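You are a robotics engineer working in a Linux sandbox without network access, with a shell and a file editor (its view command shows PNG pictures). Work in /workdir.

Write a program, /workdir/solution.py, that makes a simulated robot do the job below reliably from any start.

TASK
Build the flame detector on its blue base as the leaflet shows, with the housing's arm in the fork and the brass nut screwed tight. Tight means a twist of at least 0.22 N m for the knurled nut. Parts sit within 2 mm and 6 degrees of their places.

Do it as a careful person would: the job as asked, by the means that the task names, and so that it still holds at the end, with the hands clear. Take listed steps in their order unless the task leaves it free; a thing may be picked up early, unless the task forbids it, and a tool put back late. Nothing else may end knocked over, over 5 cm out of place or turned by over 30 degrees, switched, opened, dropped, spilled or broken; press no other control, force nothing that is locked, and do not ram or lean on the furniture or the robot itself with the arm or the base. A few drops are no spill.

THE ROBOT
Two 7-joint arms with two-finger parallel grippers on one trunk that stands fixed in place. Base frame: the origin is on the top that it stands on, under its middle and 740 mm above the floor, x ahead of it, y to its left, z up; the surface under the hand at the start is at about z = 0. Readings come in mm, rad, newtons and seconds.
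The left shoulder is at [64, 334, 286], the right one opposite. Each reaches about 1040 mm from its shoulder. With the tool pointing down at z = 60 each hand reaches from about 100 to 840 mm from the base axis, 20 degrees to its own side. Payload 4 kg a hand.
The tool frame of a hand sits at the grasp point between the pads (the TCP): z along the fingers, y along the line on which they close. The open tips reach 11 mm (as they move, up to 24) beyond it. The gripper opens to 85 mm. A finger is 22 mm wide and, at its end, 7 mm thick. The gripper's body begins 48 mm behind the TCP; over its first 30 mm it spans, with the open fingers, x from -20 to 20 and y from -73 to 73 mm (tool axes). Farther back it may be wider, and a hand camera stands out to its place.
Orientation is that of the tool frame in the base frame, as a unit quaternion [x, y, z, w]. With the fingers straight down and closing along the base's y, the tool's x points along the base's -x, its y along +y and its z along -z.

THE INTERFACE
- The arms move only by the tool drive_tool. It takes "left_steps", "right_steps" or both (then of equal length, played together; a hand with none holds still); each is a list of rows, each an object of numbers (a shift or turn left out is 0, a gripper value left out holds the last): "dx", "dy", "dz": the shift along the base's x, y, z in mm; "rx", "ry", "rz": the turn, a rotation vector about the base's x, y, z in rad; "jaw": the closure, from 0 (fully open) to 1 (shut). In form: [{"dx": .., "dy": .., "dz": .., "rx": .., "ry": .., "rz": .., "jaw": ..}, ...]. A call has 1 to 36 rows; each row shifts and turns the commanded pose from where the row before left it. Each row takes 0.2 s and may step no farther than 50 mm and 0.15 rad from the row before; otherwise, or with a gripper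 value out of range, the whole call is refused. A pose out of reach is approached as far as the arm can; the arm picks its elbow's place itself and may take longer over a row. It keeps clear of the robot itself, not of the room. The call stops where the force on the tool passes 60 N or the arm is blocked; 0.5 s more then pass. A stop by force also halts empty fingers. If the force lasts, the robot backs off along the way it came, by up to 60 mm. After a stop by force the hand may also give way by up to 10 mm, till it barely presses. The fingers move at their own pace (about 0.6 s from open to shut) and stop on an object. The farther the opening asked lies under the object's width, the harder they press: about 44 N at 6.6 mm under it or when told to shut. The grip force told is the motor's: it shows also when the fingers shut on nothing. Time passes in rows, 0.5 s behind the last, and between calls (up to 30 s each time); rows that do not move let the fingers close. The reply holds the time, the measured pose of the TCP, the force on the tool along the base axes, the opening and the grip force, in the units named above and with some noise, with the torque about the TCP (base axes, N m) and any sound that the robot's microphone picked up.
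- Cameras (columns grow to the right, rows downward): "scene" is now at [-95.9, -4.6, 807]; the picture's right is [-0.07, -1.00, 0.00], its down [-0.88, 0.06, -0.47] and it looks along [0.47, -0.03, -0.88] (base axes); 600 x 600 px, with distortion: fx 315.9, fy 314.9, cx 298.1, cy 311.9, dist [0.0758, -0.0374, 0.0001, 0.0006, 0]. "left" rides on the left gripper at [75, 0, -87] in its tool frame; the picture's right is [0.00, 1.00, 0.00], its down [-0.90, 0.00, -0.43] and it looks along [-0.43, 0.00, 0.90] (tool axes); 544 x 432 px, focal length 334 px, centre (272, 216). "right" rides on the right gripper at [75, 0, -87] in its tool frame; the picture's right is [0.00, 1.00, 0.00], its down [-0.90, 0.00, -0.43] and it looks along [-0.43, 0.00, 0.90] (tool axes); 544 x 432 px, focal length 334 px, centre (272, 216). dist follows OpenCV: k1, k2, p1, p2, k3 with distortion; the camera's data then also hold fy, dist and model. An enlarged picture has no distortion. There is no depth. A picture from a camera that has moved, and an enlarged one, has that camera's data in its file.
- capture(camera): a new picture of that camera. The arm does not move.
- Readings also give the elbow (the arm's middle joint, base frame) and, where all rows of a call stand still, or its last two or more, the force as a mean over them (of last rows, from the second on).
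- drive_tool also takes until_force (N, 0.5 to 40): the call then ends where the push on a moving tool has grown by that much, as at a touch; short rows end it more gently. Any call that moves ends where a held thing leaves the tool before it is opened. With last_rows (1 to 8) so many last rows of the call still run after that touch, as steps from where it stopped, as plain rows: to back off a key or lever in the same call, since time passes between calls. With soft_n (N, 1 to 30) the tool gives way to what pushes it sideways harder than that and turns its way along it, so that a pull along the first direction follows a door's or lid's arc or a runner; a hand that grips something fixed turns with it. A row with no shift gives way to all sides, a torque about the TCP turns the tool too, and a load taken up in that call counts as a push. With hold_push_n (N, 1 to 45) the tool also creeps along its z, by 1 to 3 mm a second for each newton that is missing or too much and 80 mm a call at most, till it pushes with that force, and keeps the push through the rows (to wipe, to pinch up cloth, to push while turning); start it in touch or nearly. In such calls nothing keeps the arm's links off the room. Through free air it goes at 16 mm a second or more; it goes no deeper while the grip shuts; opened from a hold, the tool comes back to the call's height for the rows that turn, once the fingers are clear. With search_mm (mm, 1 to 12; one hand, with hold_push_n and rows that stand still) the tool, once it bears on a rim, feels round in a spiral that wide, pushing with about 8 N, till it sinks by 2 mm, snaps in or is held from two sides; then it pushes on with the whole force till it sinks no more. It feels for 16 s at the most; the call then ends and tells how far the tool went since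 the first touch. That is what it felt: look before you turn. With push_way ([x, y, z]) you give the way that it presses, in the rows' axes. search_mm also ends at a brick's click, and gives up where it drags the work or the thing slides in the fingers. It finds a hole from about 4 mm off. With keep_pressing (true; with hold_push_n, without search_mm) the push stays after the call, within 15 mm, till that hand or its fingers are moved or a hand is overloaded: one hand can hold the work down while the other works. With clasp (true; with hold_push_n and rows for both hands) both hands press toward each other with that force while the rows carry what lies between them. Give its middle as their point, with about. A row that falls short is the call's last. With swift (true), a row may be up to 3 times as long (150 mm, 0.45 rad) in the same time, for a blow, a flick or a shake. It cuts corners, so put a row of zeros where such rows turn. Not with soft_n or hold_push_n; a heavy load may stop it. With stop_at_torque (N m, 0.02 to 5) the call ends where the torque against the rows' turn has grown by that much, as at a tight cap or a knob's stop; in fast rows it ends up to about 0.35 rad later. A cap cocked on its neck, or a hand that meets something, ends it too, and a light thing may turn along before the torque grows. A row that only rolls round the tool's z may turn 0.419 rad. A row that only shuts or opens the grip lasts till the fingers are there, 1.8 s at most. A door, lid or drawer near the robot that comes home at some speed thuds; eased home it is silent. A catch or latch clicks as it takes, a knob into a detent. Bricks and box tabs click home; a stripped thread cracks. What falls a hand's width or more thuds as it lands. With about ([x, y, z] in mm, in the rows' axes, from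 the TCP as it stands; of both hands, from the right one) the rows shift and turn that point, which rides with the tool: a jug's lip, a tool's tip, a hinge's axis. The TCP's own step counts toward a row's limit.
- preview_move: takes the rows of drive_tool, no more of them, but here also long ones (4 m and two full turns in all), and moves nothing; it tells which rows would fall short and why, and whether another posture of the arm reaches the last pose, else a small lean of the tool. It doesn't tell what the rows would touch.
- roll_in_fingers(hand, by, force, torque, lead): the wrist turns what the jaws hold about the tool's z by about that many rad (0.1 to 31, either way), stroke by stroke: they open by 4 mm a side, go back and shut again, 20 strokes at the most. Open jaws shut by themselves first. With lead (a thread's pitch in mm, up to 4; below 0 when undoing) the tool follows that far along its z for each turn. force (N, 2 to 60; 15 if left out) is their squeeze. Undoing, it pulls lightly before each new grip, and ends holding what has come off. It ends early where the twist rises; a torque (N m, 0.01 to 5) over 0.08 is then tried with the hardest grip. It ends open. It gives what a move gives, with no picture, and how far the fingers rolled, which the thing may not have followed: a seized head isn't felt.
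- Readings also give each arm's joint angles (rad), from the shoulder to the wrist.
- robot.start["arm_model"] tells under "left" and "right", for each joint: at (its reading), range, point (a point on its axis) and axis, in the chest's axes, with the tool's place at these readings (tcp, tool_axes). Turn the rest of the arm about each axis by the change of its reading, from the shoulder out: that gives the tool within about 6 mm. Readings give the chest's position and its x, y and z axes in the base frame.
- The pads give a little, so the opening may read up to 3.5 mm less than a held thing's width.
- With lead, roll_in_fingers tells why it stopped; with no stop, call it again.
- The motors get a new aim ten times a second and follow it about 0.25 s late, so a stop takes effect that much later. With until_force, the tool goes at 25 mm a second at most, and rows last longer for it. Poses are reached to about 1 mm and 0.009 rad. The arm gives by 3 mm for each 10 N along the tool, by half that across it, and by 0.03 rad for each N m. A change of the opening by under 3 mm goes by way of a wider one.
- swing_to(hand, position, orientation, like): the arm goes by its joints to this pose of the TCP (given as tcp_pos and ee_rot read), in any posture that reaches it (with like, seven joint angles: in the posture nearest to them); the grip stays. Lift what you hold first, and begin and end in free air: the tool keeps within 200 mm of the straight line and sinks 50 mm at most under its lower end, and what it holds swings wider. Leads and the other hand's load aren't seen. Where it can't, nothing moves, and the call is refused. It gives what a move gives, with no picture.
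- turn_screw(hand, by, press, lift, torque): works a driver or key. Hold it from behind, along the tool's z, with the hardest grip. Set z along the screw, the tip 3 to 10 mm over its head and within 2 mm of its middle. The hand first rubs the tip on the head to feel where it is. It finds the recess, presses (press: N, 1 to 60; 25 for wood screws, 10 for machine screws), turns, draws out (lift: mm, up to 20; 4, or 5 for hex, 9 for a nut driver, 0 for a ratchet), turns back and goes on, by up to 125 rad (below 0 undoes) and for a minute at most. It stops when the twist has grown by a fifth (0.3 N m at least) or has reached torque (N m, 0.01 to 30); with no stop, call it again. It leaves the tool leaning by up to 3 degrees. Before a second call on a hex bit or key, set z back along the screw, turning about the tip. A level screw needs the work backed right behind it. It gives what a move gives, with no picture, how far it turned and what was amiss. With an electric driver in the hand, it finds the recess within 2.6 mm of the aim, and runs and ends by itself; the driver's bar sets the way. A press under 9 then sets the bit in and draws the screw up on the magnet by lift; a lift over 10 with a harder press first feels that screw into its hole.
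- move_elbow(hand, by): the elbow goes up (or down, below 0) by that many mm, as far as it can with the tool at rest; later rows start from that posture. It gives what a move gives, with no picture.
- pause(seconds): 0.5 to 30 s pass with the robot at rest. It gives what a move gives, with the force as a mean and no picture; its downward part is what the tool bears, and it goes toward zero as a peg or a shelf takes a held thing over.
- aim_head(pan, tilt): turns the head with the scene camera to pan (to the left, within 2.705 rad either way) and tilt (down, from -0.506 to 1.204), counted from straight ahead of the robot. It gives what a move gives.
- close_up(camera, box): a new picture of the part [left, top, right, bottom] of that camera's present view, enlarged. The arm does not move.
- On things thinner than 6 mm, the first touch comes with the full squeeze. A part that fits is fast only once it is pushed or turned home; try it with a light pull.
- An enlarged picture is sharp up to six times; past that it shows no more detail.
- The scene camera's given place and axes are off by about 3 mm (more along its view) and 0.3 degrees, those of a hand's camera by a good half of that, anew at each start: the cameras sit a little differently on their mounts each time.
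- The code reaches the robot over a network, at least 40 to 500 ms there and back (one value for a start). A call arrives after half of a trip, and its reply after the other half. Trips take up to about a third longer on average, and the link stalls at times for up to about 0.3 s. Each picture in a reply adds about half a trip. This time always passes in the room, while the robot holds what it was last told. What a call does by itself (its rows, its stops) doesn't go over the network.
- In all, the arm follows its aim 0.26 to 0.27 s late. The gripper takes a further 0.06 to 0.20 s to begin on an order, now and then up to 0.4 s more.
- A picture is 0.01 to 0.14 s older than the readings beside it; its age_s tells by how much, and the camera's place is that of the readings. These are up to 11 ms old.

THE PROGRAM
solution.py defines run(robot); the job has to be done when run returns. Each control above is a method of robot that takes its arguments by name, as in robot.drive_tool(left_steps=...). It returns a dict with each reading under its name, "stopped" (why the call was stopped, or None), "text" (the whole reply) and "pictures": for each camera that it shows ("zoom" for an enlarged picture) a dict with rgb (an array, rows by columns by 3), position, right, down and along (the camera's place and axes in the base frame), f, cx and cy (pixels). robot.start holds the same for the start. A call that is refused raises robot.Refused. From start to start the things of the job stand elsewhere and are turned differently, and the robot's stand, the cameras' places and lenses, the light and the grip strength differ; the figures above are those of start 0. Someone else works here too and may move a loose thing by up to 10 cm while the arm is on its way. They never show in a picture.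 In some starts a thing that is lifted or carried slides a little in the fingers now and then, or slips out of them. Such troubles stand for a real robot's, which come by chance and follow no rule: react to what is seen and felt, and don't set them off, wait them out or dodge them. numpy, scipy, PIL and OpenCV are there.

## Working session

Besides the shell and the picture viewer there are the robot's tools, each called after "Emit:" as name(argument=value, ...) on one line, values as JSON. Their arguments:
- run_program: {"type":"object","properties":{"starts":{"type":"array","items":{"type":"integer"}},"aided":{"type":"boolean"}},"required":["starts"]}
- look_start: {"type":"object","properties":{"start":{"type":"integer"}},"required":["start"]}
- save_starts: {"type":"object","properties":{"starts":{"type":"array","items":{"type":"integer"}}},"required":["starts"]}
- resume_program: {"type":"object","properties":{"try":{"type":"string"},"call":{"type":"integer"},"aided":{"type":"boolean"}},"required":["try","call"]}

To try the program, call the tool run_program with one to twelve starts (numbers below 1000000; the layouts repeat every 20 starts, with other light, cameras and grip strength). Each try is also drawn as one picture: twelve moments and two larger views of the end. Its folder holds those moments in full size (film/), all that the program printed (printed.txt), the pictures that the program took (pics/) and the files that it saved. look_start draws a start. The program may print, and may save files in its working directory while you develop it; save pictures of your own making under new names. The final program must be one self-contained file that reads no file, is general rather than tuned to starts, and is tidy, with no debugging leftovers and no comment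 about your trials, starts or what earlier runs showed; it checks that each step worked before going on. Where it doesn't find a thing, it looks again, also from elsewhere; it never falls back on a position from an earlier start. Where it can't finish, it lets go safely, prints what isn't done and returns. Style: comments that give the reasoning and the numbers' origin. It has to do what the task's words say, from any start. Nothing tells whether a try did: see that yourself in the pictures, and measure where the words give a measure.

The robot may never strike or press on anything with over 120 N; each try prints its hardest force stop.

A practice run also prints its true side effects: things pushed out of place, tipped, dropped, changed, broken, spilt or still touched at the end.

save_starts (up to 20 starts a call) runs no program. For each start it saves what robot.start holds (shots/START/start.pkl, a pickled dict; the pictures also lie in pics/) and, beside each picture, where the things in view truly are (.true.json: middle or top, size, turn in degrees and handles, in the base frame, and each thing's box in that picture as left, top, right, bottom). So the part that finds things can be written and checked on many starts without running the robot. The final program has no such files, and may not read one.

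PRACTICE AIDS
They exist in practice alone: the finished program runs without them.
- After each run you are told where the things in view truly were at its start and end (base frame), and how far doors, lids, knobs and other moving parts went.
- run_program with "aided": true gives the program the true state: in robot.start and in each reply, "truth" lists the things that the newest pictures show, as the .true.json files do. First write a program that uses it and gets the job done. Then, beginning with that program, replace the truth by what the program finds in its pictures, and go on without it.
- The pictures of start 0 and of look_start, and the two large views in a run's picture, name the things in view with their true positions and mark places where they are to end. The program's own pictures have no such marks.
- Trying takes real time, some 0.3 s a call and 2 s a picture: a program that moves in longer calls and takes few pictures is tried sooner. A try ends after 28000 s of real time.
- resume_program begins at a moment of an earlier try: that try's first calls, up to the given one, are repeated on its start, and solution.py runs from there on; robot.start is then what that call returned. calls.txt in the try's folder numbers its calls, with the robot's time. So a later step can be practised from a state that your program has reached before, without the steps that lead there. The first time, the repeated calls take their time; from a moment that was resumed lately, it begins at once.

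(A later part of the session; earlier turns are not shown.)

```bash
cd /workdir && cat src/p7_job.py
```

```text
# ---------------------------------------------------------------- the job

TRIES = len(STEPS) + 30  # a part that lies badly, is moved or slips out takes two or three more


class Job:
    """What is known of the table, and the steps that change it."""

    def __init__(self, robot):
        self.robot, self.state = robot, dict(robot.start)
        self.hands = [Hand(robot, name, self.state) for name in ('left', 'right')]
        self.base, self.fixtures = None, []
        self.built = []  # the parts in place, with their poses in the base's frame
        self.loose, self.doubtful = [], []  # the other parts, and matches that may be they
        self.bias = None  # how far the head camera is off, once a hand camera has shown that
        self.strayed = False  # whether the next part may have been left on the base
        self.tried = []  # hands and poses with which the next part was gone for
        self.missed = None  # where the next part was last missed
        self.in_vain = []  # the camera's places from which it was looked for in vain

    # -- what is where

    def stack(self):
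        return [self.base, *(Match(m.part, self.base.pose @ m.pose) for m in self.built)] if self.base else []

    def top(self):
        return max(m.pose[2, 3] + m.part.height for m in self.stack())

    def solids(self, but=None):
        """What may hide things from a hand camera."""
        things = [(m.part.solids, m.pose) for m in self.stack() if m.part is not but] + [(TRUNK[:3], np.eye(4))]
        return [s for thing in things for s in placed(*thing)]

    def cloud(self, but=None):
        """Points on everything that the hands must not touch."""
        things = [*self.fixtures, *self.stack(), *(m for m in self.loose if m is not but)]
        points = [BODY, *(apply(m.pose, m.part.skin) for m in things)]
        points += [apply(m.pose, TISSUE) for m in things if m.part in BOXES]
        points += [CABINET + m.pose[:3, 3] for m in things if m.part is BOXES[0]]
        points = np.vstack(points)
        return points[points[:, 2] > 1]

    def needed(self):
        return [step.part for step in STEPS[len(self.built):]]

    def survey(self):
        """Takes both arms out of the head camera's sight and finds everything that is not yet built in."""
        for hand in sorted(self.hands, key=lambda h: -h.side * h.pose[1, 3]):
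            self.park(hand)
        plan = plan_view(*head_pictures(self.robot))
        if self.bias is not None:
            plan.camera = shift(*self.bias) @ plan.camera
        base, others = spot_fixtures(plan)
        if base.share < .3:
            raise Trouble('the blue base is not in sight')
        self.base, self.fixtures = base, others
        clear, self.doubtful = spot_parts(plan, [*self.stack(), *self.fixtures], list(dict.fromkeys(self.needed())))
        self.loose = []
        for match in clear:
            spare = sum(m.part is match.part for m in self.loose) >= self.needed().count(match.part)
            (self.doubtful if spare or self.on_socket(match) else self.loose).append(match)
        self.doubtful.sort(key=lambda m: -m.score)

    def on_socket(self, match):
        """Whether the match is really one of the board's sockets, which look like rings."""
        rims = [apply(m.pose @ s.at, (0, 0, 18)) for m in self.fixtures if m.part is SOCKET_BOARD for s in SOCKETS.solids]
        near = 5 if match.views else 9
        return match.part is RING and any(np.linalg.norm((rim - match.middle)[:2]) < near for rim in rims)

    def follow_base(self, T):
        """Takes a hand camera's pose of the base. The first of these also shows the head camera's error."""
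        if self.bias is None:
            self.bias = (T - self.base.pose)[:2, 3]
            for match in (*self.fixtures, *self.loose, *self.doubtful):
                match.pose = shift(*self.bias) @ match.pose
        self.base.pose = T

    # -- getting about

    def route(self, hand, goal, opening=None):
        """The lowest path to goal that clears everything and that the arm can follow, or None."""
        start = hand.aim = hand.pose
        roll, cloud = hand.roll_to(goal), self.cloud()
        boxes = with_load(hand, max(hand.opening, opening or 0))
        at_ends = np.minimum(clearance(start, boxes, cloud), clearance(goal, boxes, cloud)) - 1.5

        def raised(T, height):  # it passes over the detector even if someone has moved that by 100 mm
            roof = self.top() + 8 - max(0, np.linalg.norm((T - self.base.pose)[:2, 3]) - 170) / 2
            return shift(z=max(0, max(height, roof) - lowest(T, boxes).min())) @ T

        hubs = [(x, y) for x in (260, 180) for y in ((start[1, 3] + goal[1, 3]) / 2, 0)] + [(380, start[1, 3])]
        # In a tight place it leaves and arrives along the tool, with less of a gap. A height of 66 clears any loose part.
        for (gap, back), hub, height in itertools.product(((14, 0), (5, 40)), [None, *hubs], (66, 100, 135, 180, 270)):
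            out, over = start @ shift(z=-back), goal @ shift(z=-back)
            first, last, need = raised(out, height), raised(over, height), np.minimum(gap, at_ends)
            between = hand.path(last, 30, first, roll)
            if hub:
                share = 1 - np.abs(np.linspace(-1, 1, len(between) + 1))[1:]
                bend = np.r_[hub - (first[:2, 3] + last[:2, 3]) / 2, 0]
                between = [shift(*bend * s) @ T for s, T in zip(share, between)]
            path = [start]
            for T in [out, first, *(raised(T, height) for T in between), over, goal]:
                path += hand.path(T, 35, path[-1]) if np.abs(T - path[-1]).max() > 1e-6 else []
            if all((clearance(T, boxes, cloud) >= need).all() for T in path[:0:-1]) and hand.can_follow(path[1:]):
                return path[1:]
        return None

    def rise(self, hand):
        """Takes the hand high above the table; tells whether there was a way."""
        here = hand.pose
        goals = [shift(300, 400 * hand.side, 300) @ spin(np.pi) @ DOWN]
        goals += [pose(here[:3, :3], (x, here[1, 3], 340)) for x in (np.clip(here[0, 3], 200, 380), 300)]
        if path := next(filter(None, (self.route(hand, goal) for goal in goals)), None):
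            hand.journey(path)
        return bool(path)

    def park(self, hand):
        """High up and out to its side, the hand hides nothing and leaves room for the other."""
        if hand.parked:
            return
        if not self.base:  # at the start the hands are high above the table already
            hand.move(shift(-40, 0, 380 - hand.pose[2, 3]) @ hand.pose)
        elif not self.rise(hand):  # the arm is in a corner, so it goes back the way it came
            for T in hand.way_back:
                hand.move(T)
            if not self.rise(hand):
                hand.move(shift(z=300 - hand.pose[2, 3]) @ hand.aim, 20)
            if hand.pose[2, 3] < 250:  # a swing may dip by 50 mm and stray sideways, over the detector's 120
                raise Trouble(f'the {hand.name} hand has no clear way up')
        hand.swing_to(shift(300, 480 * hand.side, 360) @ spin(np.pi) @ DOWN)
        hand.parked = True

    def travel(self, hand, goal, opening=None):
        """Parks the other hand and takes this one to goal, if need be by way of its own park, which unwinds the arm."""
        for other in self.hands:
            if other is not hand or hand.flipped and not hand.load:
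                self.park(other)
        if (path := self.route(hand, goal, opening)) is None and not hand.parked:
            self.park(hand)
            path = self.route(hand, goal, opening)
        if path is None:
            raise Trouble(f'the {hand.name} hand has no clear way')
        hand.parked, hand.way_back = False, path[len(path) // 2:][::-1]
        hand.journey(path, opening)
        hand.settle(goal, 3, 3)

    def vantages(self, hand, point, distance, face=np.zeros(3)):
        """Free poses that have the point that far down the tool's axis, the best first.

        The best are easy for the arm, have an open and new view, and look along the direction of face.
        """
        found, cloud = [], nearby(self.cloud(), point)
        rim = np.array([point + 14 * spin(a)[:3, 0] for a in around(8)])
        for pitch, back in itertools.product((0, .25, -.25), (distance, distance + 45)):
            for a in around(16):
                T = shift(*point) @ spin(a) @ DOWN @ pose(turn((0, pitch, 0))) @ shift(z=-back)
                cost = strain(hand, T)
                if cost is not None and clearance(T, hand_boxes(70), cloud).min() > 12:
                    eye = (T @ hand.mount)[:3, 3]
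                    cost += .2 * abs(wrap(heading(T[:3, 0]) - heading(hand.pose[:3, 0])))
                    cost += 2 * sum(np.linalg.norm(eye - e) < 70 for e in self.in_vain) - 12 * abs(unit(eye - point) @ face)
                    found.append((cost - 4 * unhidden(rim, eye, self.solids()).mean(), T))
            if len(found) > 4:
                break
        return [T for _, T in sorted(found, key=lambda f: f[0])]

    def easiest(self, hand, poses):
        """Of poses that serve alike, the one that strains the arm least and is nearest."""
        costs = [(cost + .3 * abs(hand.roll_to(T)), T) for T in poses
                 if (cost := access(hand, shift(z=25) @ T, 50, nearby(self.cloud(), T[:3, 3]))) is not None]
        if not costs:
            raise Trouble(f'the {hand.name} hand cannot get over the detector')
        return min(costs, key=lambda c: c[0])[1]

    def costs(self, point):
        """What it costs to use each hand there; changing hands costs a little."""
        return {hand: effort(hand, point) + .5 * hand.parked + .5 * (hand.fix is None) for hand in self.hands}

    def visit(self, point, distance, face=np.zeros(3)):
        """Brings a hand with a calibrated camera over the point and gives that hand, or None if neither gets there."""
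        costs = self.costs(point)
        for hand in sorted(costs, key=costs.get):
            if choices := self.vantages(hand, point, distance, face):
                if hand.fix is None:
                    self.calibrate(hand)
                    choices = self.vantages(hand, point, distance, face) or choices
                self.travel(hand, choices[0], opening=70)
                return hand
        return None

    # -- measuring

    def calibrate(self, hand):
        """Views of the base with the wrist turned far apart tell the camera's error from the base's place."""
        views, places, headings = [], [], []
        for _ in range(3):
            choices = self.vantages(hand, apply(self.base.pose, (0, 0, 40)), 125)
            if not choices:
                raise Trouble('the base cannot be looked at')
            self.travel(hand, max(choices[:10], key=lambda T: min([abs(wrap(heading(T[:3, 0]) - h)) for h in headings],
                                                                  default=0)), opening=70)
            headings.append(heading(hand.pose[:3, 0]))
            views.append(hand.look(apply(self.base.pose, (0, 0, 25)), 88))
            match = spot_near(BASE, self.base.pose, views[-1], self.solids(BASE) + hand.fingers(), 20,
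                              (4, 4, 4, .005, .005, .15))  # its height is left free till the camera is known
            if match.share < .4:
                raise Trouble('the base is not where it was seen')
            places.append(match.pose[:3, 3])
        T = shift(*np.mean(places, 0)[:2]) @ spin(heading(match.pose[:3, 0]))
        given = views[0].camera
        # The cameras are off by about 2 mm and 0.2 degrees, and by more along their view.
        match = fit(BASE, T, views, LEVEL, self.solids(BASE), start=2.5, mount=(2, 2, 3.5, .004, .004, .004))
        if match.share < .4:
            raise Trouble('the views of the base do not agree')
        hand.fix = inv(given) @ views[0].camera
        self.follow_base(match.pose)

    def sight(self, hand, part, point, radius, floors):
        """The part within radius of point, resting at one of those heights; None if it is not there."""
        view = hand.look(point, radius + part.reach)
        screens, small = hand.fingers() + self.solids(), view.reduced(2 / view.scale(point))
        matches = [recognise(part, view, small, point, radius, z, ANYHOW, screens, 8) for z in floors]
        matches = [with_arm(rest_level(with_face(m, view, screens), [view], screens), view, screens) for m in matches]
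        matches = [m for m in matches if convincing(m) and not self.on_socket(m) and
                   rate(part, m.pose, view, screens, fresh=True).share > FAINT]
        if not matches:
            self.in_vain.append(view.eye)
            return None
        match = max(matches, key=lambda m: m.score * m.share)
        match.views = [view]
        for other in set(self.needed()) - {part}:  # a ring's edges also fit a tube's flange, but the tube's fit better
            rival = recognise(other, view, small, match.middle, 12, floors[0], ANYHOW, screens, 3)
            if convincing(rival) and rival.score > match.score and covers(rival, view, [match.middle]):
                self.note(rival)
                return None
        return self.note(match)

    def forget(self, point):
        self.loose = [m for m in self.loose if np.linalg.norm((m.middle - point)[:2]) > 12]

    def note(self, match):
        """Enters a hand camera's match in place of whatever was thought to be there."""
        self.forget(match.middle)
        self.loose.insert(0, match)
        return match

    def guesses(self, part):
        """Where the part may be: the survey's matches and, if those failed before, what a sweep with a hand shows."""
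        yield from [m for m in self.loose + self.doubtful if m.part is part and not self.on_socket(m)][:4]
        if self.missed is not None:
            grid = [np.array([x, y, 10.]) for x in (110, 240, 370, 490) for y in range(-420, 421, 140)]
            for point in [self.base.middle, *sorted(grid, key=lambda p: np.linalg.norm(p - self.missed))]:
                if (hand := self.visit(point, 130)) and (match := self.sight(hand, part, point, 85, [6])):
                    yield match

    def find(self, part):
        """The part, as a hand camera sees it from near by."""
        places = []
        for guess in self.guesses(part):
            sure, floors = guess.share > .55, [floor_at(guess.middle, [self.base, *self.fixtures])]
            self.loose, self.doubtful = ([m for m in some if m is not guess] for some in (self.loose, self.doubtful))
            for _ in range(1 + sure):
                if hand := self.visit(guess.middle, 85, guess.pose[:3, 2] * (1, 1, 0) * (part is NUT)):
                    places.append(guess.middle)
                    if match := self.sight(hand, part, guess.middle, 16, floors):
                        self.missed = None
                        return match
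            if sure and self.missed is None:  # it was there, so the survey is out of date
< truncated lines 271-312 >
...(self.base.pose, height * UP), half)
            elif not seen:  # a small guide is easily mistaken, so it only refines what a large part has shown
                break
            T = next(m.pose for m in self.stack() if m.part is part)
            match = spot_near(part, T, view, own + self.solids(part), 1 if seen else 7, LEVEL)
            moved = (match.pose - T)[:2, 3]
            if match.share > (FAINT if part is BASE else SEEN) and not (seen and np.linalg.norm(moved) > 2.5):
                self.base.pose, seen = match.pose if part is BASE else shift(*moved) @ self.base.pose, True
        if not seen:
            raise Trouble('the base is not where it was')

    def inspect(self, hand, step, z=None):
        """The step's part if it is seen in its place (or at height z), else None."""
        part, T = step.part, self.base.pose @ shift(z=z or step.seat)
        view, screens = hand.look(apply(T, part.middle), part.reach + 12), self.solids() + hand.fingers()
        if part is not HOUSING:
            T = spun(part, spot_near(part.plain, T, view, screens, 4, LEVEL).pose, view, screens)
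        match = with_arm(refit(part, T, [view], (1.5, 1.5, 3, .1, .1, .1), screens, leaps=(1.5, 1.5, 3, 0, 0, 0)), view, screens)
        return match if real(match, view, screens) and self.seated(step, match) else None

    def peer(self, hand):
        """A ring that lies anyhow in the housing's bore, else None."""
        rim = apply(self.base.pose, RIM * UP)
        view = hand.look(rim, 26)
        housing = spot_near(HOUSING, self.stack()[-1].pose, view, [], 4, LEVEL).pose
        screens = placed(HOUSING.solids, housing)
        match = spot_in_bore(apply(housing, HOUSING.height * UP), view, screens)
        return match if real(match, view, screens) else None

    def in_mouth(self, match):
        return match.part is RING and np.linalg.norm((match.middle - self.base.middle)[:2]) < 7 and 72 < match.middle[2] < 100

    def seated(self, step, match):
        """Whether the match is at the step's seat. One view gives heights to 2 mm; a part that sticks leans, or is 4 too high."""
        T = inv(self.base.pose) @ match.pose
        if step is STEPS[2] and self.in_mouth(match) and abs(T[2, 2]) > .7:  # if it lies askew, the tube presses it flat
            return match.middle[2] < RIM - 5
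        low = NUT_HOME if step.part is NUT else step.seat  # the nut may be on its way down the thread
        return (np.hypot(*T[:2, 3]) < 5 and low - 3 < T[2, 3] < step.seat + 3 and tilt(T) < .1 and
                (step.part is not HOUSING or abs(heading(T[:3, 0])) < .1))

    # -- taking and putting

    def landings(self, hand, step, grip, cloud, give=0.):
        """The ways to put the step's part in, at each spin that looks as in the leaflet."""
        seats = [self.base.pose @ shift(z=step.seat) @ spin(a) for a in around(step.part.folds or 12)]
        return list(landings(hand, step.part, grip, seats, step.latest + give - step.seat, cloud))

    def plan(self, step, thing):
        """The hand and grip that take the thing straight to its place, or else at least off its spot; None if none do."""
        hands, cloud = self.costs(thing.middle), self.cloud(thing)
        at_base = nearby(cloud, self.base.middle)

        def to_seat(hand, grip):
            return min((f[0] for f in self.landings(hand, step, grip, at_base)), default=np.inf)

        def to_mat(hand, grip):
            return min((f[0] for f in leans(righted(Match(thing.part, inv(grip))))), default=np.inf)

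        return (len(self.tried) % 4 < 3 and choose_grip(hands, thing, cloud, to_seat, self.tried) or
                choose_grip(hands, thing, cloud, to_mat, self.tried))

    def shove(self, thing):
        """Pushes a part that the fingers cannot get round away from what it lies against."""
        stroke = choose_shove(self.costs(thing.middle), thing, self.cloud(thing))
        if not stroke:
            raise Trouble(f'the {thing.part.name} can be neither gripped nor pushed where it is')
        hand, start, end = stroke
        self.travel(hand, shift(z=BACK) @ start, opening=1)
        hand.settle(shift(z=20) @ start, 1)
        if not hand.feel(start, 4, 3):
            hand.feel(end, 5, 3)
        hand.move(shift(z=40) @ hand.pose, 10)
        thing.pose = shift(*.6 * (end - start)[:3, 3]) @ thing.pose

    def touch_rim(self, step, turns, opening):
        """Lowers the finger tips on to the housing's rim, turned by one of the turns; gives the hand."""
        hand = next(h for h in self.hands if not h.parked)
        rim = shift(*self.base.pose[:2, 3], RIM + tip_reach(opening))
        goal = self.easiest(hand, [rim @ spin(a) @ DOWN for a in turns])
        self.travel(hand, shift(z=30) @ goal, opening)
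        self.aim_at(hand, step)
        goal[:2, 3] = self.base.pose[:2, 3]
        hand.settle(shift(z=18) @ goal)
        hand.feel(shift(z=-2.5) @ goal, 6, 1.5)
        return hand

    def press(self, step):
        """A ring that is let go in the housing's mouth may cock there; the finger tips push it down level with the rim."""
        self.let_go(self.touch_rim(step, around(12), 14.5))  # at that opening they pass the tube and bear on the ring

    def fish(self, step, ring):
        """A ring that falls into the housing stands on edge, 2.5 mm proud of the rim; the finger tips pinch it there."""
        hand = self.touch_rim(step, heading(ring.pose[:3, 2]) + around(2) + np.pi / 2, 18)
        below_tips = shift(z=tip_reach(RING.height) + 9) @ pose(turn((np.pi / 2, 0, 0)))
        self.lift(hand, Match(RING, below_tips @ shift(*-RING.middle)), RING.height, UP)
        self.set_down(hand)

    def pick(self, hand, thing, grip):
        part, (width, middle) = thing.part, span(thing.part, grip)
        self.tried.append((hand, thing.pose @ grip))
        if hand.fix is None:
            self.calibrate(hand)
        self.travel(hand, thing.pose @ grip @ shift(z=-BACK), width + SPARE + 6)
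        self.check(hand, thing)
        near = shift(z=max(apply(inv(grip), part.skin)[:, 2].min() - tip_reach(width) - 6, -BACK))
        hand.move(thing.pose @ grip @ near, opening=width + SPARE)
        hand.settle(thing.pose @ grip @ near, 1, 2)
        for _ in range(3):  # the nearest view is the best, so the grip follows it
            if hand.feel(thing.pose @ grip, 5, 4):
                if np.linalg.norm((thing.pose @ grip - hand.pose)[:3, 3]) > 4.5:
                    raise Trouble(f'the fingers touched something on their way to the {part.name}')
                grip = inv(thing.pose) @ shift(z=1.5) @ thing.pose @ grip  # so near, it is what the part lies on
            goal = thing.pose @ grip
            hand.settle(goal, .7, .5)
            self.check(hand, thing)
            if np.linalg.norm((thing.pose @ grip - goal)[:3, 3]) < 1.8:
                break
        held = inv(hand.pose) @ thing.pose
        self.lift(hand, Match(part, shift(y=-apply(held, middle)[1]) @ held), width,
                  thing.pose[:3, 2] if tilt(thing.pose) < .2 else UP)  # along its axis, as it may stand in a socket

    def lift(self, hand, load, width, way):
        """Shuts the fingers on the load, which is given in the tool frame, and lifts it that way."""
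        hand.jaws(max(width - 9, 2))  # 6.6 mm under the width give the full squeeze, and the pads yield about 2
        self.forget(apply(hand.pose, load.middle))
        hand.load = righted(load)
        hand.move(shift(*30 * way) @ hand.aim, 10)
        self.check_load(hand)

    def let_go(self, hand):
        """Opens and backs off along the fingers, far enough to see the part clear of them."""
        if hand.reading('gripper_force') > 5:
            hand.jaws(hand.opening + SPARE + 1)
        hand.load = None
        hand.move(hand.aim @ shift(z=-28), 8)
        hand.move(hand.aim @ shift(z=-20), opening=70 if lowest(hand.aim, hand_boxes(70)).min() > 50 else None)

    def set_down(self, hand):
        """Puts the load on a free place of the mat."""
        goal = choose_rest(hand, self.hands, self.cloud())
        if goal is None:
            raise Trouble(f'there is no room to put the {hand.load.part.name} down')
        self.travel(hand, shift(z=40) @ goal)
        hand.feel(shift(z=-1.5) @ goal, 4, 3)
        put = Match(hand.load.part, hand.pose @ hand.load.pose)
        self.let_go(hand)
        self.note(put)
        self.strayed, self.tried = False, []

    def insert(self, hand, step):
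        """Puts the load in its place, or so far into its guide that it slides home; False if it is held badly for that."""
        part, top = step.part, self.top()

        def tool(z):
            return self.base.pose @ shift(z=z - step.seat) @ seat @ inv(hand.load.pose)

        def deep_enough():
            return (hand.pose @ hand.load.pose)[2, 3] < min(step.latest + .9, step.seat + short + 2.5)

        for _ in range(4):
            held = hand.load.pose
            if not (options := self.landings(hand, step, inv(held), nearby(self.cloud(), self.base.middle), .9)):
                return False
            _, seat, short = min(options, key=lambda o: o[0] + .3 * abs(hand.roll_to(o[1] @ inv(held))))
            seat = inv(self.base.pose) @ seat
            self.strayed = True
            self.travel(hand, tool(top + HOVER))
            self.check_load(hand)
            if np.abs(apply(hand.load.pose, part.skin) - apply(held, part.skin)).max() > 3:  # it slid on the way
                continue
            self.aim_at(hand, step)
            hand.settle(tool(max(top, step.entry + 9) + 3), .8)
            if not hand.feel(tool(step.entry + 2.5), 6, 3):
                hand.settle(tool(step.entry + 2.5), .4)
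                if not hand.feel(tool(step.seat + short - 1.3), 8, 1.5) and short:
                    hand.settle(tool((hand.pose @ hand.load.pose)[2, 3]), .6, 9)  # it is to drop, so it should hang true
            if hand.holding and not deep_enough():  # it stands on a rim, so the hand feels round for the hole
                hand.call('drive_tool', **{f'{hand.name}_steps': [{}]}, hold_push_n=18, search_mm=3, push_way=[0, 0, -1])
                hand.aim = hand.pose
            if not hand.holding:
                raise Trouble(f'the {part.name} left the fingers')
            if deep_enough():
                self.let_go(hand)
                return True
            hand.move(shift(z=top + 14 - (hand.pose @ hand.load.pose)[2, 3]) @ hand.pose, 6)
        raise Trouble(f'the {part.name} does not go in')

    def screw(self, step, nut):
        """Runs the nut down its thread and tightens it; gives the nut as it is seen afterwards."""
        hand = next(h for h in self.hands if not h.parked)
        height = min(nut.pose[2, 3], step.seat)
        grip = self.easiest(hand, [shift(*nut.pose[:2, 3], height) @ spin(a) @ grips(NUT)[0][1] for a in around(12)])
        self.travel(hand, grip @ shift(z=-40), opening=56)
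        hand.settle(grip @ shift(z=-18), 1)
        if hand.feel(grip, 5, 4):
            raise Trouble('the fingers touched something on their way to the nut')
        hand.settle(grip)
        tight = False
        for _ in range(6):  # it is tight once the twist rises with hardly any turn
            reply = hand.call('roll_in_fingers', hand=hand.name, by=31, force=15, torque=TIGHT, lead=LEAD)
            height -= LEAD * reply['fingers rolled'] / (2 * np.pi)
            if tight := 'torque asked' in (reply['stopped'] or '') and abs(reply['fingers rolled']) < .3:
                break
        if tight and height > NUT_HOME + 3:  # tight too early, so it is cocked: it is undone for the next try
            hand.call('roll_in_fingers', hand=hand.name, by=-12, force=30, lead=-LEAD)
            tight = False
        self.let_go(hand)
        nut = self.inspect(hand, step, NUT_HOME)
        if not (tight and nut and nut.pose[2, 3] < NUT_HOME + 2.5):
            raise Trouble('the nut is not screwed home')
        return nut

    def build(self, step):
        """One try at the step: it ends with the part in place, or moved to where it can be gripped better."""
        thing = self.find_strayed(step) if self.strayed else None
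        self.strayed = thing is not None and thing.share > .6  # a doubtful match is gone for only once
        if not (thing and self.seated(step, thing)):
            thing = thing or self.find(step.part)
            if self.in_mouth(thing) and abs(thing.pose[2, 2]) <= .7 and thing.middle[2] < RIM:
                return self.fish(step, thing)
            if not (choice := self.plan(step, thing)):
                return self.press(step) if self.in_mouth(thing) else self.shove(thing)
            hand, grip = choice
            self.pick(hand, thing, grip)
            if not self.insert(hand, step):
                return self.set_down(hand)
            if not (thing := self.inspect(hand, step)) and step.part is RING:
                self.press(step)
                thing = self.inspect(hand, step)
            if not thing:
                return None  # the next try looks where it has got to
        self.forget(thing.middle)
        if step.part is NUT:
            thing = self.screw(step, thing)
        z = NUT_HOME if step.part is NUT else step.seat
        self.built.append(Match(step.part, shift(z=z) @ spin(heading((inv(self.base.pose) @ thing.pose)[:3, 0]))))
        self.strayed, self.tried, self.in_vain = False, [], []

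    def recover(self):
        """Frees the hands and looks at the table anew."""
        for hand in self.hands if self.base else ():
            hand.aim = hand.pose
            if hand.holding:
                hand.move(shift(z=25) @ hand.aim, 6)
                self.set_down(hand)
            elif not hand.parked:
                self.let_go(hand)
        self.survey()

    def leave(self):
        """Lowers whatever is still held till it touches, lets go, and takes the hands away."""
        for hand in self.hands:
            with suppress(Trouble):
                if hand.holding:
                    hand.feel(shift(z=-lowest(hand.pose, with_load(hand)).min()) @ hand.pose, 4, 5)
                    self.let_go(hand)
                self.park(hand)

    def run(self):
        last = 'the table has not been looked at'
        troubled = True
        for _ in range(TRIES):
            try:
                if troubled:
                    self.recover()
                troubled = False
                self.build(STEPS[len(self.built)])
            except Exception as trouble:  # whatever it was, the hands are freed and the table is looked at anew
                troubled, last = True, str(trouble)
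            if not self.needed():
                break
        self.leave()
        if self.needed():
            print(f'Not done: {", ".join(part.name for part in self.needed())}. The last trouble: {last}.')
        else:
            print('The detector is built and its nut is tight.')


def run(robot):
    Job(robot).run()
```

```bash
cd /workdir && cat src/p1_shapes.py src/p2_models.py src/p6_plan.py
```

```text
"""Builds the flame detector: jet, housing, ring, tube, ring, chimney and nut, in the leaflet's order.

Every part is found by matching the edges of a 3D model to the pictures: roughly in a survey by the
head camera, then exactly with a hand camera. The steel parts mirror the mat, so edges are used
rather than colour. Lengths are in mm, angles in rad, and poses are 4 x 4 matrices.
"""
import itertools
from collections import namedtuple
from contextlib import suppress
from functools import cached_property, lru_cache

import cv2
import numpy as np
from numpy.lib.stride_tricks import sliding_window_view
from scipy.spatial import cKDTree
from scipy.spatial.transform import Rotation

UP = np.array([0., 0., 1.])


# ---------------------------------------------------------------- poses

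def pose(R=np.eye(3), p=(0, 0, 0)):
    T = np.eye(4)
    T[:3, :3], T[:3, 3] = R, p
    return T


def shift(x=0., y=0., z=0.):
    return pose(p=(x, y, z))


def turn(vector):
    return cv2.Rodrigues(np.asarray(vector, float))[0]


def spin(angle):
    return pose(turn((0, 0, angle)))


def rotvec(R):
    return Rotation.from_matrix(R[:3, :3]).as_rotvec()


def inv(T):
    return pose(T[:3, :3].T, -T[:3, :3].T @ T[:3, 3])


def apply(T, points):
    return np.asarray(points, float) @ T[:3, :3].T + T[:3, 3]


def nudge(x):
    """The pose of a small shift x[:3] and turn x[3:]."""
    return pose(turn(x[3:]), x[:3])


def unit(v):
    return v / np.maximum(np.linalg.norm(v, axis=-1, keepdims=True), 1e-12)


def angle(a, b):
    return float(np.arccos(np.clip(unit(a) @ unit(b), -1, 1)))


def swing(a, b):
    """The shortest turn that takes direction a to direction b."""
    axis = np.cross(a, b)
    if np.linalg.norm(axis) < 1e-9:
        axis = np.cross(a, (1, 0, 0) if abs(a[0]) < .9 else (0, 1, 0))
    return turn(unit(axis) * angle(a, b))


def tilt(T):
    return angle(T[:3, 2], UP)


def heading(v):
    return float(np.arctan2(v[1], v[0]))


def wrap(a):
    return (a + np.pi) % (2 * np.pi) - np.pi


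def around(count):
    return np.arange(count) * 2 * np.pi / count


# ---------------------------------------------------------------- solids

def line(a, b, gap):
    """Points about gap apart on the line from a to b, and its direction at each."""
    a, b = np.asarray(a, float), np.asarray(b, float)
    n = max(1, round(np.linalg.norm(b - a) / gap))
    return a + np.outer((np.arange(n) + .5) / n, b - a), np.tile(unit(b - a), (n, 1))


class Round:
    """A turned solid: its profile runs anticlockwise through (radius, height); soft corners show no edge."""

    def __init__(self, profile, at=np.eye(4), soft=()):
        self.profile, self.at, self.soft = np.array(profile, float), at, soft
        self.z0 = self.profile[:, 1].min()
        # A raster of the profile in 0.1 mm cells, shrunk by one so that grazing rays pass.
        cells = np.round((self.profile - (0, self.z0)) * 10).astype(np.int32) + (0, 1)
        solid = np.zeros(cells.max(0)[::-1] + 2, np.uint8)
        self.solid = cv2.erode(cv2.fillPoly(solid, [cells], 1), np.ones((3, 3), np.uint8)) > 0
        r, z1 = self.profile.max(0)
        self.box = np.array([(-r, -r, self.z0), (r, r, z1)])

    def holds(self, P):
        r = np.minimum(np.hypot(P[..., 0], P[..., 1]) * 10 + .5, self.solid.shape[1] - 1)
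        z = np.clip((P[..., 2] - self.z0) * 10 + 1.5, 0, self.solid.shape[0] - 1)
        return self.solid[z.astype(int), r.astype(int)]

    def edges(self, eye, gap):
        for i, ((r, z), (r2, z2)) in enumerate(zip(self.profile, np.roll(self.profile, -1, 0))):
            if r > 0 and i not in self.soft:
                a = around(max(8, int(2 * np.pi * r / gap)))
                c, s = np.cos(a), np.sin(a)
                yield np.c_[r * c, r * s, z + 0 * a], np.c_[-s, c, 0 * a]
            if z2 - z > 1.4:  # an outer wall, longer than a chamfer: its two outlines, where the sight grazes it
                k = (r + (r2 - r) / (z2 - z) * (eye[2] - z)) / max(np.hypot(*eye[:2]), 1e-6)
                for a in heading(eye) + np.arccos(k) * np.array([-1, 1]) if abs(k) < .98 else ():
                    c, s = np.cos(a), np.sin(a)
                    yield line((r * c, r * s, z), (r2 * c, r2 * s, z2), gap)

    def skin(self, gap):
        rims = [line((*a, 0), (*b, 0), gap)[0][:, :2] for a, b in zip(self.profile, np.roll(self.profile, -1, 0))]
        return np.array([(r * np.cos(a), r * np.sin(a), z) for r, z in np.vstack([self.profile, *rims])
                         for a in around(max(1, int(2 * np.pi * r / gap) + 1))])


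class Prism:
    """A solid with a convex, anticlockwise outline between two heights."""

    def __init__(self, corners, z0, z1, at=np.eye(4)):
        self.corners, self.at = np.array(corners, float), at
        side = np.roll(self.corners, -1, 0) - self.corners
        self.normals = unit(np.c_[side[:, 1], -side[:, 0]])
        self.reach = (self.normals * self.corners).sum(1)
        self.box = np.array([(*self.corners.min(0), z0), (*self.corners.max(0), z1)])

    def holds(self, P):
        inside = (P[..., 2] > self.box[0, 2] + .1) & (P[..., 2] < self.box[1, 2] - .1)
        return inside & (P[..., :2] @ self.normals.T < self.reach - .1).all(-1)

    def edges(self, eye, gap):
        z0, z1 = self.box[:, 2]
        for a, b in zip(self.corners, np.roll(self.corners, -1, 0)):
            yield line((*a, z0), (*b, z0), gap)
            yield line((*a, z1), (*b, z1), gap)
            if z1 - z0 > 1:
                yield line((*a, z0), (*a, z1), gap)

    def skin(self, gap):
        axes = [np.linspace(a, b, int((b - a) / gap) + 2) for a, b in self.box.T]
        P, middle = np.stack(np.meshgrid(*axes), -1).reshape(-1, 3), self.box[:, :2].mean(0)
        P = P[(P[:, None] == self.box).any((1, 2))]  # the faces of its bounding box, which are then drawn in
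        beyond = ((P[:, :2] - middle) @ self.normals.T / (self.reach - self.normals @ middle)).max(1, keepdims=True)
        return np.c_[middle + (P[:, :2] - middle) / np.maximum(beyond, 1), P[:, 2]]


def block(x0, x1, y0, y1, z0, z1, at=np.eye(4)):
    return Prism([(x0, y0), (x1, y0), (x1, y1), (x0, y1)], z0, z1, at)


def placed(solids, T):
    """Solids with their poses, when the thing that they make up stands at T."""
    return [(solid, T @ solid.at) for solid in solids]


def unhidden(P, eye, things):
    """Which of the points P can be seen from eye past the placed solids."""
    seen = np.ones(len(P), bool)
    for solid, T in things:
        start = apply(inv(T), P)
        way = unit(apply(inv(T), eye) - start) + 1e-9
        # Only the stretch of each ray inside the solid's bounding box is probed, finest at its start.
        cuts = (solid.box[:, None] - start) / way
        near, far = np.maximum(cuts.min(0).max(1), .45), cuts.max(0).min(1)
        i = np.flatnonzero(seen & (far > near))
        steps = near[i, None] + (far - near)[i, None] * np.linspace(.03, .99, 28) ** 1.6
        seen[i] = ~solid.holds(start[i, None] + way[i, None] * steps[..., None]).any(1)
    return seen


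def outline(things, eye, gap, screens=()):
    """Points on the edges of the placed solids that eye sees, and the edges' directions there."""
    P, D = [], []
    for solid, T in things:
        for p, d in solid.edges(apply(inv(T), eye), gap):
            P.append(apply(T, p))
            D.append(d @ T[:3, :3].T)
    P, D = np.vstack(P), np.vstack(D)
    seen = unhidden(P, eye, [*things, *screens])
    return P[seen], D[seen]


# ---------------------------------------------------------------- the things, as measured in close-ups

class Part:
    """A part's model: z runs along its axis, from the end that goes down."""

    def __init__(self, name, turned, details=(), folds=0, coarse=None, gap=3.5):
        self.name, self.solids = name, [*turned, *details]
        self.coarse = coarse or turned  # a stand-in that looks the same at every spin
        self.folds = folds  # how often it repeats in a turn about its axis; 0 if the spin does not show
        self.skin = np.vstack([apply(s.at, s.skin(gap)) for s in self.solids])
        self.height = self.skin[:, 2].max()
        self.middle = np.array([0, 0, self.height / 2])
        self.reach = np.linalg.norm(self.skin - self.middle, axis=1).max()
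        self.over = pose(np.diag([1., -1., -1.]), (0, 0, self.height))  # turns it upside down
        self.plain = Part(name, self.coarse, gap=gap) if details else self


def rod(radius, z0, z1, at=np.eye(4)):
    return Round([(0, z0), (radius, z0), (radius, z1), (0, z1)], at)


PLATE_TOP = 14.
LABEL = block(-50.2, 50.2, -50.2, -36, PLATE_TOP, 14.15)
BASE = Part('base', [
    Round([(0, 25.6), (26.9, 25.6), (26.9, 39), (26.1, 40), (11, 40), (11, 47.5), (9.5, 49), (4.9, 49), (4, 48), (4, 20),
           (0, 20)])], [
    block(-69.8, 69.8, -54.7, 54.7, 2, PLATE_TOP), block(-27.7, 27.7, -27.7, 27.7, PLATE_TOP, 25.6), LABEL,
    *[Round([(0, PLATE_TOP), (2.95, PLATE_TOP), (2.95, 64), (1.15, 65.7), (0, 65.7)], shift(40, y)) for y in (-8.8, 8.8)],  # the fork
    *[Round([(1.5, PLATE_TOP), (3.2, PLATE_TOP), (3.2, 15.3), (1.5, 15.3)], shift(x, y), soft=(0, 1))
      for x in (-58, 58) for y in (-43, 43)]], folds=1)
JET_ENDS = [Round([(0, 0), (3.1, 0), (3.6, .6), (3.6, 13.8), (0, 13.8)]),
            Round([(0, 23.5), (2.92, 23.5), (2.92, 27.9), (1.08, 34.4), (0, 34.4)], soft=(2,))]
JET = Part('flame jet', JET_ENDS, [Prism([(6.88 * np.cos(a), 6.88 * np.sin(a)) for a in around(6) + np.pi / 6], 13.8, 23.5)],
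           folds=6, coarse=[*JET_ENDS, rod(6.5, 13.8, 23.5)])
HOUSING = Part('housing', [
    Round([(12.5, 0), (16.2, 0), (17, .9), (17, 29.2), (16.55, 30), (16.55, 48.6), (15.5, 50), (12.9, 50), (11.95, 49),
           (11.95, 32.5), (7, 32.5), (7, 28.6), (11.55, 28.6), (11.55, 1)], soft=(1, 4, 5))], [
    Round([(0, 16.2), (4.95, 16.2), (4.95, 49.5), (2.8, 49.5), (2.8, 57.5), (0, 57.5)],
          pose(turn((0, np.pi / 2, 0)), (0, 0, 17)), soft=(1,))], folds=1)
ARM = Part('arm', HOUSING.solids[1:])
ARM_TIP = [(x, y, 17) for x in (54.5, 56.5) for y in (-1.5, 0, 1.5)]  # points in its brass end
RING = Part('insulator ring', [
    Round([(7.3, 0), (10.7, 0), (11.5, .8), (11.5, 7.2), (10.7, 8), (7.3, 8), (6.47, 7.2), (6.47, .8)])])
TUBE = Part('collector tube', [
    Round([(4.05, 0), (5.2, 0), (5.94, .8), (5.94, 12.1), (10.93, 12.1), (10.93, 13.8), (5.94, 13.8), (5.94, 35.1),
           (5.2, 36), (4.05, 36)])])
CHIMNEY = Part('castle chimney', [
    Round([(6.6, 0), (14.92, 0), (14.92, 2.7), (10.95, 2.7), (10.95, 23.1), (10.2, 24), (6.6, 24)])],
    [block(7.1, 9.9, -2.9, 2.9, 24, 29, spin(a)) for a in around(4)], folds=4)
NUT = Part('knurled nut', [
    Round([(18, 0), (20.9, 0), (21.15, .8), (21.15, 14.2), (20, 15), (11.75, 15), (11.75, 11.8), (12.5, 10.8), (17, 10.8),
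           (17, 1)], soft=(2, 3, 8))])

# How each part is held: its width there, the height on its axis of the middle of the grip, and how far the
# finger tips reach past that. They stay just clear of the boss, the housing's step and rim, and the flanges.
HOLDS = {JET: (12, 19.5, 4), HOUSING: (33, 40, 8.5), RING: (23, 5, 3), TUBE: (12, 30, 6.5), CHIMNEY: (22, 14, 8),
         NUT: (42, 8, 5)}
HOLDS_BELOW = {**HOLDS, TUBE: (12, 5.5, 5), CHIMNEY: (30, 1.4, 6)}  # from the lower end, the flanges bar the way to those

# The leaflet's steps. Heights are those of the part's lower end over the base's underside: seat where it belongs,
# entry where it first meets its guide, and latest where it is held well enough by that to be let go.
Step = namedtuple('Step', 'part guide seat entry latest')
STEPS = [Step(JET, BASE, 35, 49, 43), Step(HOUSING, BASE, 40, 54, 44), Step(RING, HOUSING, 72.4, 90, 88.6),
         Step(TUBE, HOUSING, 68.3, 81, 77.5), Step(RING, TUBE, 82.1, 104.3, 97), Step(CHIMNEY, TUBE, 90.1, 104.3, 98),
         Step(NUT, CHIMNEY, 86, 107.5, 94)]
RIM = 90.  # the top of the housing
NUT_HOME, LEAD = 81.5, 1.5  # where the nut's lip meets the chimney's flange, and the pitch of its thread
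TIGHT = .32  # N m: the 0.22 asked for, and a margin for the wrist's noise of 0.02

# What else stands on the table; each has its front toward -y.
BOARD_TOP = 8.
SLAB = [block(-75, 75, -85, 85, 0, BOARD_TOP), block(-45.4, 45.4, -81.7, -70.5, BOARD_TOP, 8.15)]
SOCKETS = Part('sockets', [Round([(a, BOARD_TOP), (b, BOARD_TOP), (b, z), (a, z)], shift(x, -34.3))
                           for x, a, b, z in ((-38, 4.3, 8, 22), (38.4, 6.4, 10.2, 20.5))])
BOARD = Part('board', SLAB, gap=3)
SOCKET_BOARD = Part('board with sockets', SLAB + SOCKETS.solids, gap=3)
BOXES = [Part('wipes', [block(-60, 60, -57.5, 57.5, 0, 80), rod(24, 80, 80.2)], gap=10),
         Part('gloves', [block(-65, 65, -60, 60, 0, 70), rod(24, 70, 70.2)], gap=10)]
TISSUE = rod(28, 70, 110).skin(10)  # it sticks out of each box
CABINET = block(-500, 200, 115, 365, 0, 170).skin(25)  # where the table ends, to the left of the wipes
LEAN = pose(turn((1.068, 0, 0)), (0, 0, 2))  # the leaflet leans back by 0.55 mm per mm from its lower edge
LEAFLET = Part('leaflet', [block(-210, 210, 0, 300, -2, 0, LEAN)],
               coarse=[block(x, x + 82, 0, 135, -2, 0, LEAN) for x in np.linspace(-209, 127, 5)], gap=10)

# The robot's trunk: its foot and the bracket on that, the arms' feet, and the pole that leans back to the head.
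TRUNK = [rod(48, 0, 45), block(-40, 32, -34, 34, 45, 86), block(-40, 72, -27, 27, 86, 106),
         *[rod(50, 0, 340, shift(60, y)) for y in (-332, 332)]]
BODY = np.vstack([apply(s.at, s.skin(6)) for s in TRUNK[:3]] +
                 [apply(s.at, s.skin(14)) for s in (*TRUNK[3:], rod(18, 100, 700, pose(turn((0, -.13, 0)), (15, 0, 0))))])


def tip_reach(opening):
    """How far the finger tips reach beyond the TCP, as felt by touching the table."""
    return float(np.interp(opening, (0, 12, 23, 34, 42, 60, 85), (23.9, 24.2, 24, 23.2, 22.2, 19, 10.8)))


def hand_boxes(opening):
    """Boxes (low corner, high corner) round the hand, in the tool frame."""
    w, t = opening / 2, tip_reach(opening)
    finger = [((-11, w, t - 38), (11, w + 7.5, t)),  # pad
              ((-8, w, t - 38), (8, w + 14, t - 7)),  # its backing
              ((-15, w, t - 54), (15, w + 26, t - 38))]  # its joint
    mirrored = [((a[0], -b[1], a[2]), (b[0], -a[1], b[2])) for a, b in finger]
    knuckles = 64 + opening * .11  # 73 when fully open
    return np.array(finger + mirrored + [
        ((-20, -knuckles, -105), (20, knuckles, t - 54)),
        ((-20, -42, -80), (20, 42, -48)),  # palm
        ((-32, -42, -105), (32, 42, -80)), ((-39, -42, -145), (39, 42, -105)),  # gripper body
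        ((30, -28, -130), (102, 28, -68)),  # camera
        ((-48, -48, -190), (85, 48, -140)),  # wrist with its bulge
        ((-48, -48, -360), (48, 48, -190))], float)


def lowest(T, boxes):
    """The height of each box's lowest corner, when they are carried at T."""
    return T[2, 3] + (boxes * T[2, :3]).min(1).sum(1)


def clearance(T, boxes, cloud):
    """How far each of the boxes, carried at T, stays from the points of cloud and from the table."""
    gaps = lowest(T, boxes)
    P = apply(inv(T), cloud).astype(np.float32)
    P = P[((P > boxes[:, 0].min(0) - 30) & (P < boxes[:, 1].max(0) + 30)).all(1)]
    for i, (low, high) in enumerate(boxes if len(P) else ()):
        out = np.maximum(low - P, P - high)
        gaps[i] = min(gaps[i], (np.linalg.norm(np.maximum(out, 0), axis=1) + np.minimum(out.max(1), 0)).min())
    return np.minimum(gaps, 30)


# ---------------------------------------------------------------- choosing grips and ways

BACK = 65.  # from this far back along the tool, the camera sees a part clear of the fingers
HOVER = 38.  # with its load this far over the detector, the camera sees the detector's top past it
STEEP = .45  # the cosine of the tool's greatest slant; a flatter tool would bring the forearm down to the table
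SPARE = 9.  # the fingers open this much wider than the part
NEED = np.array([.6, 1.5, 3] * 2 + [5] * 7)  # least gap for each of hand_boxes; the pads' corners are really round


@lru_cache(None)
def grips(part):
    """Poses of the tool on the part, with a cost that grows as they slant or leave the middle of the pads."""
    found, raised = [], 1.4 if part in (RING, NUT) else 3  # those two are short
    for pitch in np.radians([0, 10, 20, 32, 45, 57, 90, 123, 135, 180]):
        width, height, depth = (HOLDS_BELOW if pitch > 2 else HOLDS)[part]
        for across, inset, higher, lean in itertools.product((0, 4, -4, 7, -7), {depth, min(depth, 3.5)}, (0, raised),
                                                             (pitch, -pitch) if 0 < pitch < 3 else (pitch,)):
            G = shift(z=height + higher) @ DOWN @ pose(turn((0, lean, 0))) @ shift(-across, 0, inset - tip_reach(width))
            found.append((4 * pitch + (pitch > 0) + .25 * abs(across) + (inset < depth) + (higher > 0), G))
    for across, inset, sign in itertools.product((0, 5, -5, 8, -8), (3.5, 2), (1, -1)):  # by its ends, only to move it
        G = shift(*part.middle) @ pose(turn((0, np.pi / 2, 0))) @ spin(sign * np.pi / 2)
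        found.append((12 + .25 * abs(across) - inset / 2, G @ shift(-across, 0, inset - tip_reach(part.height))))
    return sorted(found, key=lambda f: f[0])


def by_ends(grip):
    return abs(grip[2, 1]) > .7


def span(part, grip):
    """The part's width between the fingers, and the point of its axis that they centre."""
    width, height, _ = (HOLDS_BELOW if grip[2, 2] > .4 else HOLDS)[part]
    return (part.height, part.middle) if by_ends(grip) else (width, height * UP)


def righted(load):
    """A ring is alike at both ends, so whichever end is nearer to the hand counts as its top."""
    return Match(RING, load.pose @ RING.over) if load.part is RING and load.pose[2, 2] > 0 else load


def with_load(hand, opening=None):
    """hand_boxes, and a box round what the hand holds."""
    boxes = hand_boxes(hand.opening if opening is None else opening)
    if not hand.load:
        return boxes
    skin = apply(hand.load.pose, hand.load.part.skin)
    return np.array([*boxes, (skin.min(0), skin.max(0))])


def nearby(cloud, point):
    return cloud[np.linalg.norm(cloud[:, :2] - point[:2], axis=1) < 120 + 1.5 * cloud[:, 2]]


def strain(hand, T):
    """A cost for how near the arm is to its limits at T, or None if it cannot be there."""
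    x, y, _ = apply(T, WRIST) * (1, hand.side, 1)
    if x < 60 and y < 60 or np.hypot(x - 60, y + 332) < 135:  # the wrist would be round the pole, or at the other arm
        return None
    if -T[2, 2] < STEEP or (q := hand.posture(T)) is None:
        return None
    margin = np.minimum(q - hand.limits[:, 0], hand.limits[:, 1] - q)
    return float((np.maximum(0, 1 - margin / (.6, .6, .6, .25, .6, .4, 1.1)) ** 2).sum() * 3 + 4 * max(0, .75 - q[3]))


def access(hand, T, opening, cloud):
    """The cost of bringing the tool to T along its z with that opening, or None if it would touch something."""
    boxes = hand_boxes(opening)
    if (clearance(T, boxes, cloud) < NEED).any():
        return None
    costs = [strain(hand, T), strain(hand, T @ shift(z=-BACK))]
    if None in costs or any((clearance(T @ shift(z=-d), boxes, cloud) < NEED).any() for d in (12, 35, BACK)):
        return None
    tips = apply(T, (0, 0, tip_reach(opening)))[2]
    room = clearance(shift(z=50) @ T, boxes, cloud[cloud[:, 2] > tips - .5] + 50 * UP)  # beside the hand, not under it
    return max(costs) + 4 * float((np.maximum(0, 1 - room / (3 * NEED + 6)) ** 2).max())


def spins(part, T):
    """Turns about the part's axis at which it may be gripped; on a leaning part, two close level."""
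    if part is JET and tilt(T) < .8:
        return [a + b for a in around(6) + np.pi / 6 for b in (0, .2, -.2)]  # on the flats of its hexagon
    return around(24) + heading(T[2, :2])


def landings(hand, part, G, seats, slack, cloud):
    """The seats that the part, gripped at G, can be taken to: (cost, seat, how far over it the fingers must stop)."""
    opening = HOLDS[part][0] + SPARE
    boxes, need = np.vstack([hand_boxes(opening), hand_boxes(opening - SPARE)[[0, 3]]]), np.r_[NEED, 0, 0]  # pads open and shut
    for seat in seats if -G[2, 2] > STEEP else ():
        def clear(short):
            return (clearance(shift(z=short) @ seat @ G, boxes, cloud) >= need).all()
        if clear(slack):
            short = 0 if clear(0) else slack - next(s for s in np.arange(0, slack + 1, .5) if not clear(slack - s - .5))
            cost = access(hand, shift(z=short) @ seat @ G, opening, cloud)
            if cost is not None:
                yield cost + .2 * short, seat, short


def choose_grip(hands, thing, cloud, onward, tried):
    """The cheapest (hand, grip) for the thing, or None.

    hands maps each hand to its cost, and onward(hand, grip) is the cost of what follows. Each (hand, pose) in tried
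    makes poses like it dearer, so that a grip that failed is not repeated.
    """
    part, best, least = thing.part, None, np.inf
    cloud = nearby(cloud, thing.middle)
    for base_cost, G in grips(part):
        if base_cost + min(hands.values()) >= least:
            break
        later, width = {}, span(part, G)[0]
        shut = hand_boxes(width + 2.5)
        for a, (hand, cost) in itertools.product(spins(part, thing.pose), hands.items()):
            grip = spin(a) @ G
            T = thing.pose @ grip
            cost += base_cost + .15 * abs(wrap(heading(T[:3, 0]) - heading(hand.pose[:3, 0]))) * (not hand.parked)
            cost += sum(3 + 3 * (h is hand) for h, S in tried
                        if np.linalg.norm(S[:3, 3] - T[:3, 3]) < 20 and abs(S[:3, 1] @ T[:3, 1]) > .93)
            key = hand, round(float(a % (2 * np.pi / part.folds)), 2) if part.folds else 0  # what follows depends on these
            if cost + later.get(key, 0) >= least or -T[2, 2] < STEEP or lowest(T, shut).min() < 0:
                continue
            if part is HOUSING and grip[0, 0] < -.15:  # its arm would point away from the camera and be hidden
                continue
            if clearance(shift(z=500) @ grip, shut, part.skin + 500 * UP).min() < .2:  # a flange or the arm is in the way
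                continue
            here = access(hand, T, width + SPARE, cloud)
            if here is None or cost + here >= least:
                continue
            if key not in later:
                later[key] = onward(hand, grip)
            if cost + here + later[key] < least:
                best, least = (hand, grip), cost + here + later[key]
    return best


def effort(hand, point):
    """A cost of using this hand there: the arms work best 290 to 560 mm from their feet."""
    distance = np.linalg.norm(point[:2] - hand.points[0, :2])
    return max(0, 290 - distance) / 30 + max(0, distance - 560) / 70 + distance / 1e3


def free_spots(hand, cloud):
    """Some places on the mat, well apart, with room all round and in easy reach; each with a cost."""
    low, spots = cKDTree(cloud[cloud[:, 2] < 130, :2]), []
    grid = np.array(list(itertools.product(range(140, 461, 20), range(-320, 321, 20))), float)
    room = low.query(grid)[0]
    costs = np.maximum(0, 80 - room) / 10 + [effort(hand, p) + np.linalg.norm(p - hand.pose[:2, 3]) / 400 for p in grid]
    for i in np.argsort(costs):
        if room[i] > 30 and all(np.linalg.norm(grid[i] - p) > 65 for _, p in spots):
            spots.append((costs[i], grid[i]))
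    return spots[:14]


def leans(load):
    """Tool poses that rest the load at the origin, the best first: (cost, pose, whether it will stand upright)."""
    part, axis, found = load.part, load.pose[:3, 2], []
    boxes = hand_boxes(span(part, inv(load.pose))[0] + SPARE)
    tipping = np.arctan2(part.skin[part.skin[:, 2] < 1, 0].max(), part.height / 2)
    for pitch in {*wrap(np.arctan2(axis[0], -axis[2]) + around(4)), *np.radians([-57, -40, -20, 0, 20, 40, 57])}:
        T = DOWN @ pose(turn((pitch, 0, 0) if by_ends(inv(load.pose)) else (0, pitch, 0)))
        lean, foot = tilt(T @ load.pose), apply(T @ load.pose, part.skin)[:, 2].min()
        fall = max(0, (NEED + .2 + foot - lowest(T, boxes)).max())
        if fall < 30 and abs(pitch) < 1.1:
            lean = min(lean, np.pi - lean) if part is RING else lean
            stands = lean < max(.6 * tipping, tipping - .25)
            cost = fall + 50 * (fall > 8) + (5 * lean if stands else 20 + 10 * abs(lean - np.pi / 2))  # a long fall comes last
            found.append((cost, shift(*-apply(T @ load.pose, part.middle)[:2], fall - foot) @ T, stands))
    return sorted(found, key=lambda f: f[0])


def choose_rest(hand, hands, cloud):
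    """A tool pose that puts the load on the mat: upright, or else lying so that a slanted grip can stand it up."""
    best, least, opening = None, np.inf, hand.opening + SPARE + 1
    for (lean_cost, T, stands), (spot_cost, spot) in itertools.product(leans(hand.load), free_spots(hand, cloud)):
        near = nearby(cloud, spot)
        for a in around(12):
            goal = shift(*spot) @ spin(a) @ T
            cost = lean_cost + spot_cost + .05 * abs(wrap(heading(goal[:3, 0]) - heading(hand.pose[:3, 0])))
            if cost < least and not stands:
                top = unit((goal @ hand.load.pose)[:3, 2] * (1, 1, 0))
                z, x = unit(-top - UP), unit(UP - top)  # from over the part's top end, with the camera uppermost
                again = pose(np.c_[x, np.cross(z, x), z], np.r_[spot, 30] + 25 * top)
                cost += min((c for h in hands if (c := access(h, again, opening, near)) is not None), default=15)
            if cost < least and (here := access(hand, goal, opening, near)) is not None and cost + here < least:
                best, least = goal, cost + here
    return best


def choose_shove(hands, thing, cloud):
    """(hand, start, end) of a stroke with shut fingers that pushes the thing to where there is more room."""
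    skin, cloud = apply(thing.pose, thing.part.skin), nearby(cloud, thing.middle)
    floor, roof = skin[:, 2].min(), skin[:, 2].max()
    others = cKDTree(cloud[(cloud[:, 2] > floor + 1.5) & (cloud[:, 2] < 200), :2])
    strokes = []
    for a, height in itertools.product(around(16), np.arange(floor + 2, min(roof - 2.5, floor + 20), 2.5)):
        way = spin(a)[:3, 0]
        rooms = [others.query((skin + d * way)[:, :2])[0] for d in (0, 5, 15, 30)]
        if min(r.min() for r in rooms[1:]) >= min(rooms[0].min(), 3) and rooms[-1].mean() > rooms[0].mean() + 4:
            behind = ((skin[skin[:, 2] > height] - thing.middle) @ way).min() - 15
            tips = (thing.middle + behind * way) * (1, 1, 0) + (height + tip_reach(0)) * UP
            strokes += [(rooms[-1].mean() - .3 * height, shift(*tips) @ spin(a + b) @ DOWN, way) for b in around(4)]
    for _, T, way in sorted(strokes, key=lambda s: -s[0]):
        for hand in sorted(hands, key=hands.get):
            if all(access(hand, shift(*d * way) @ T, 0, cloud) is not None for d in (0, 18, 35)):
                return hand, T, shift(*35 * way) @ T
    return None
```

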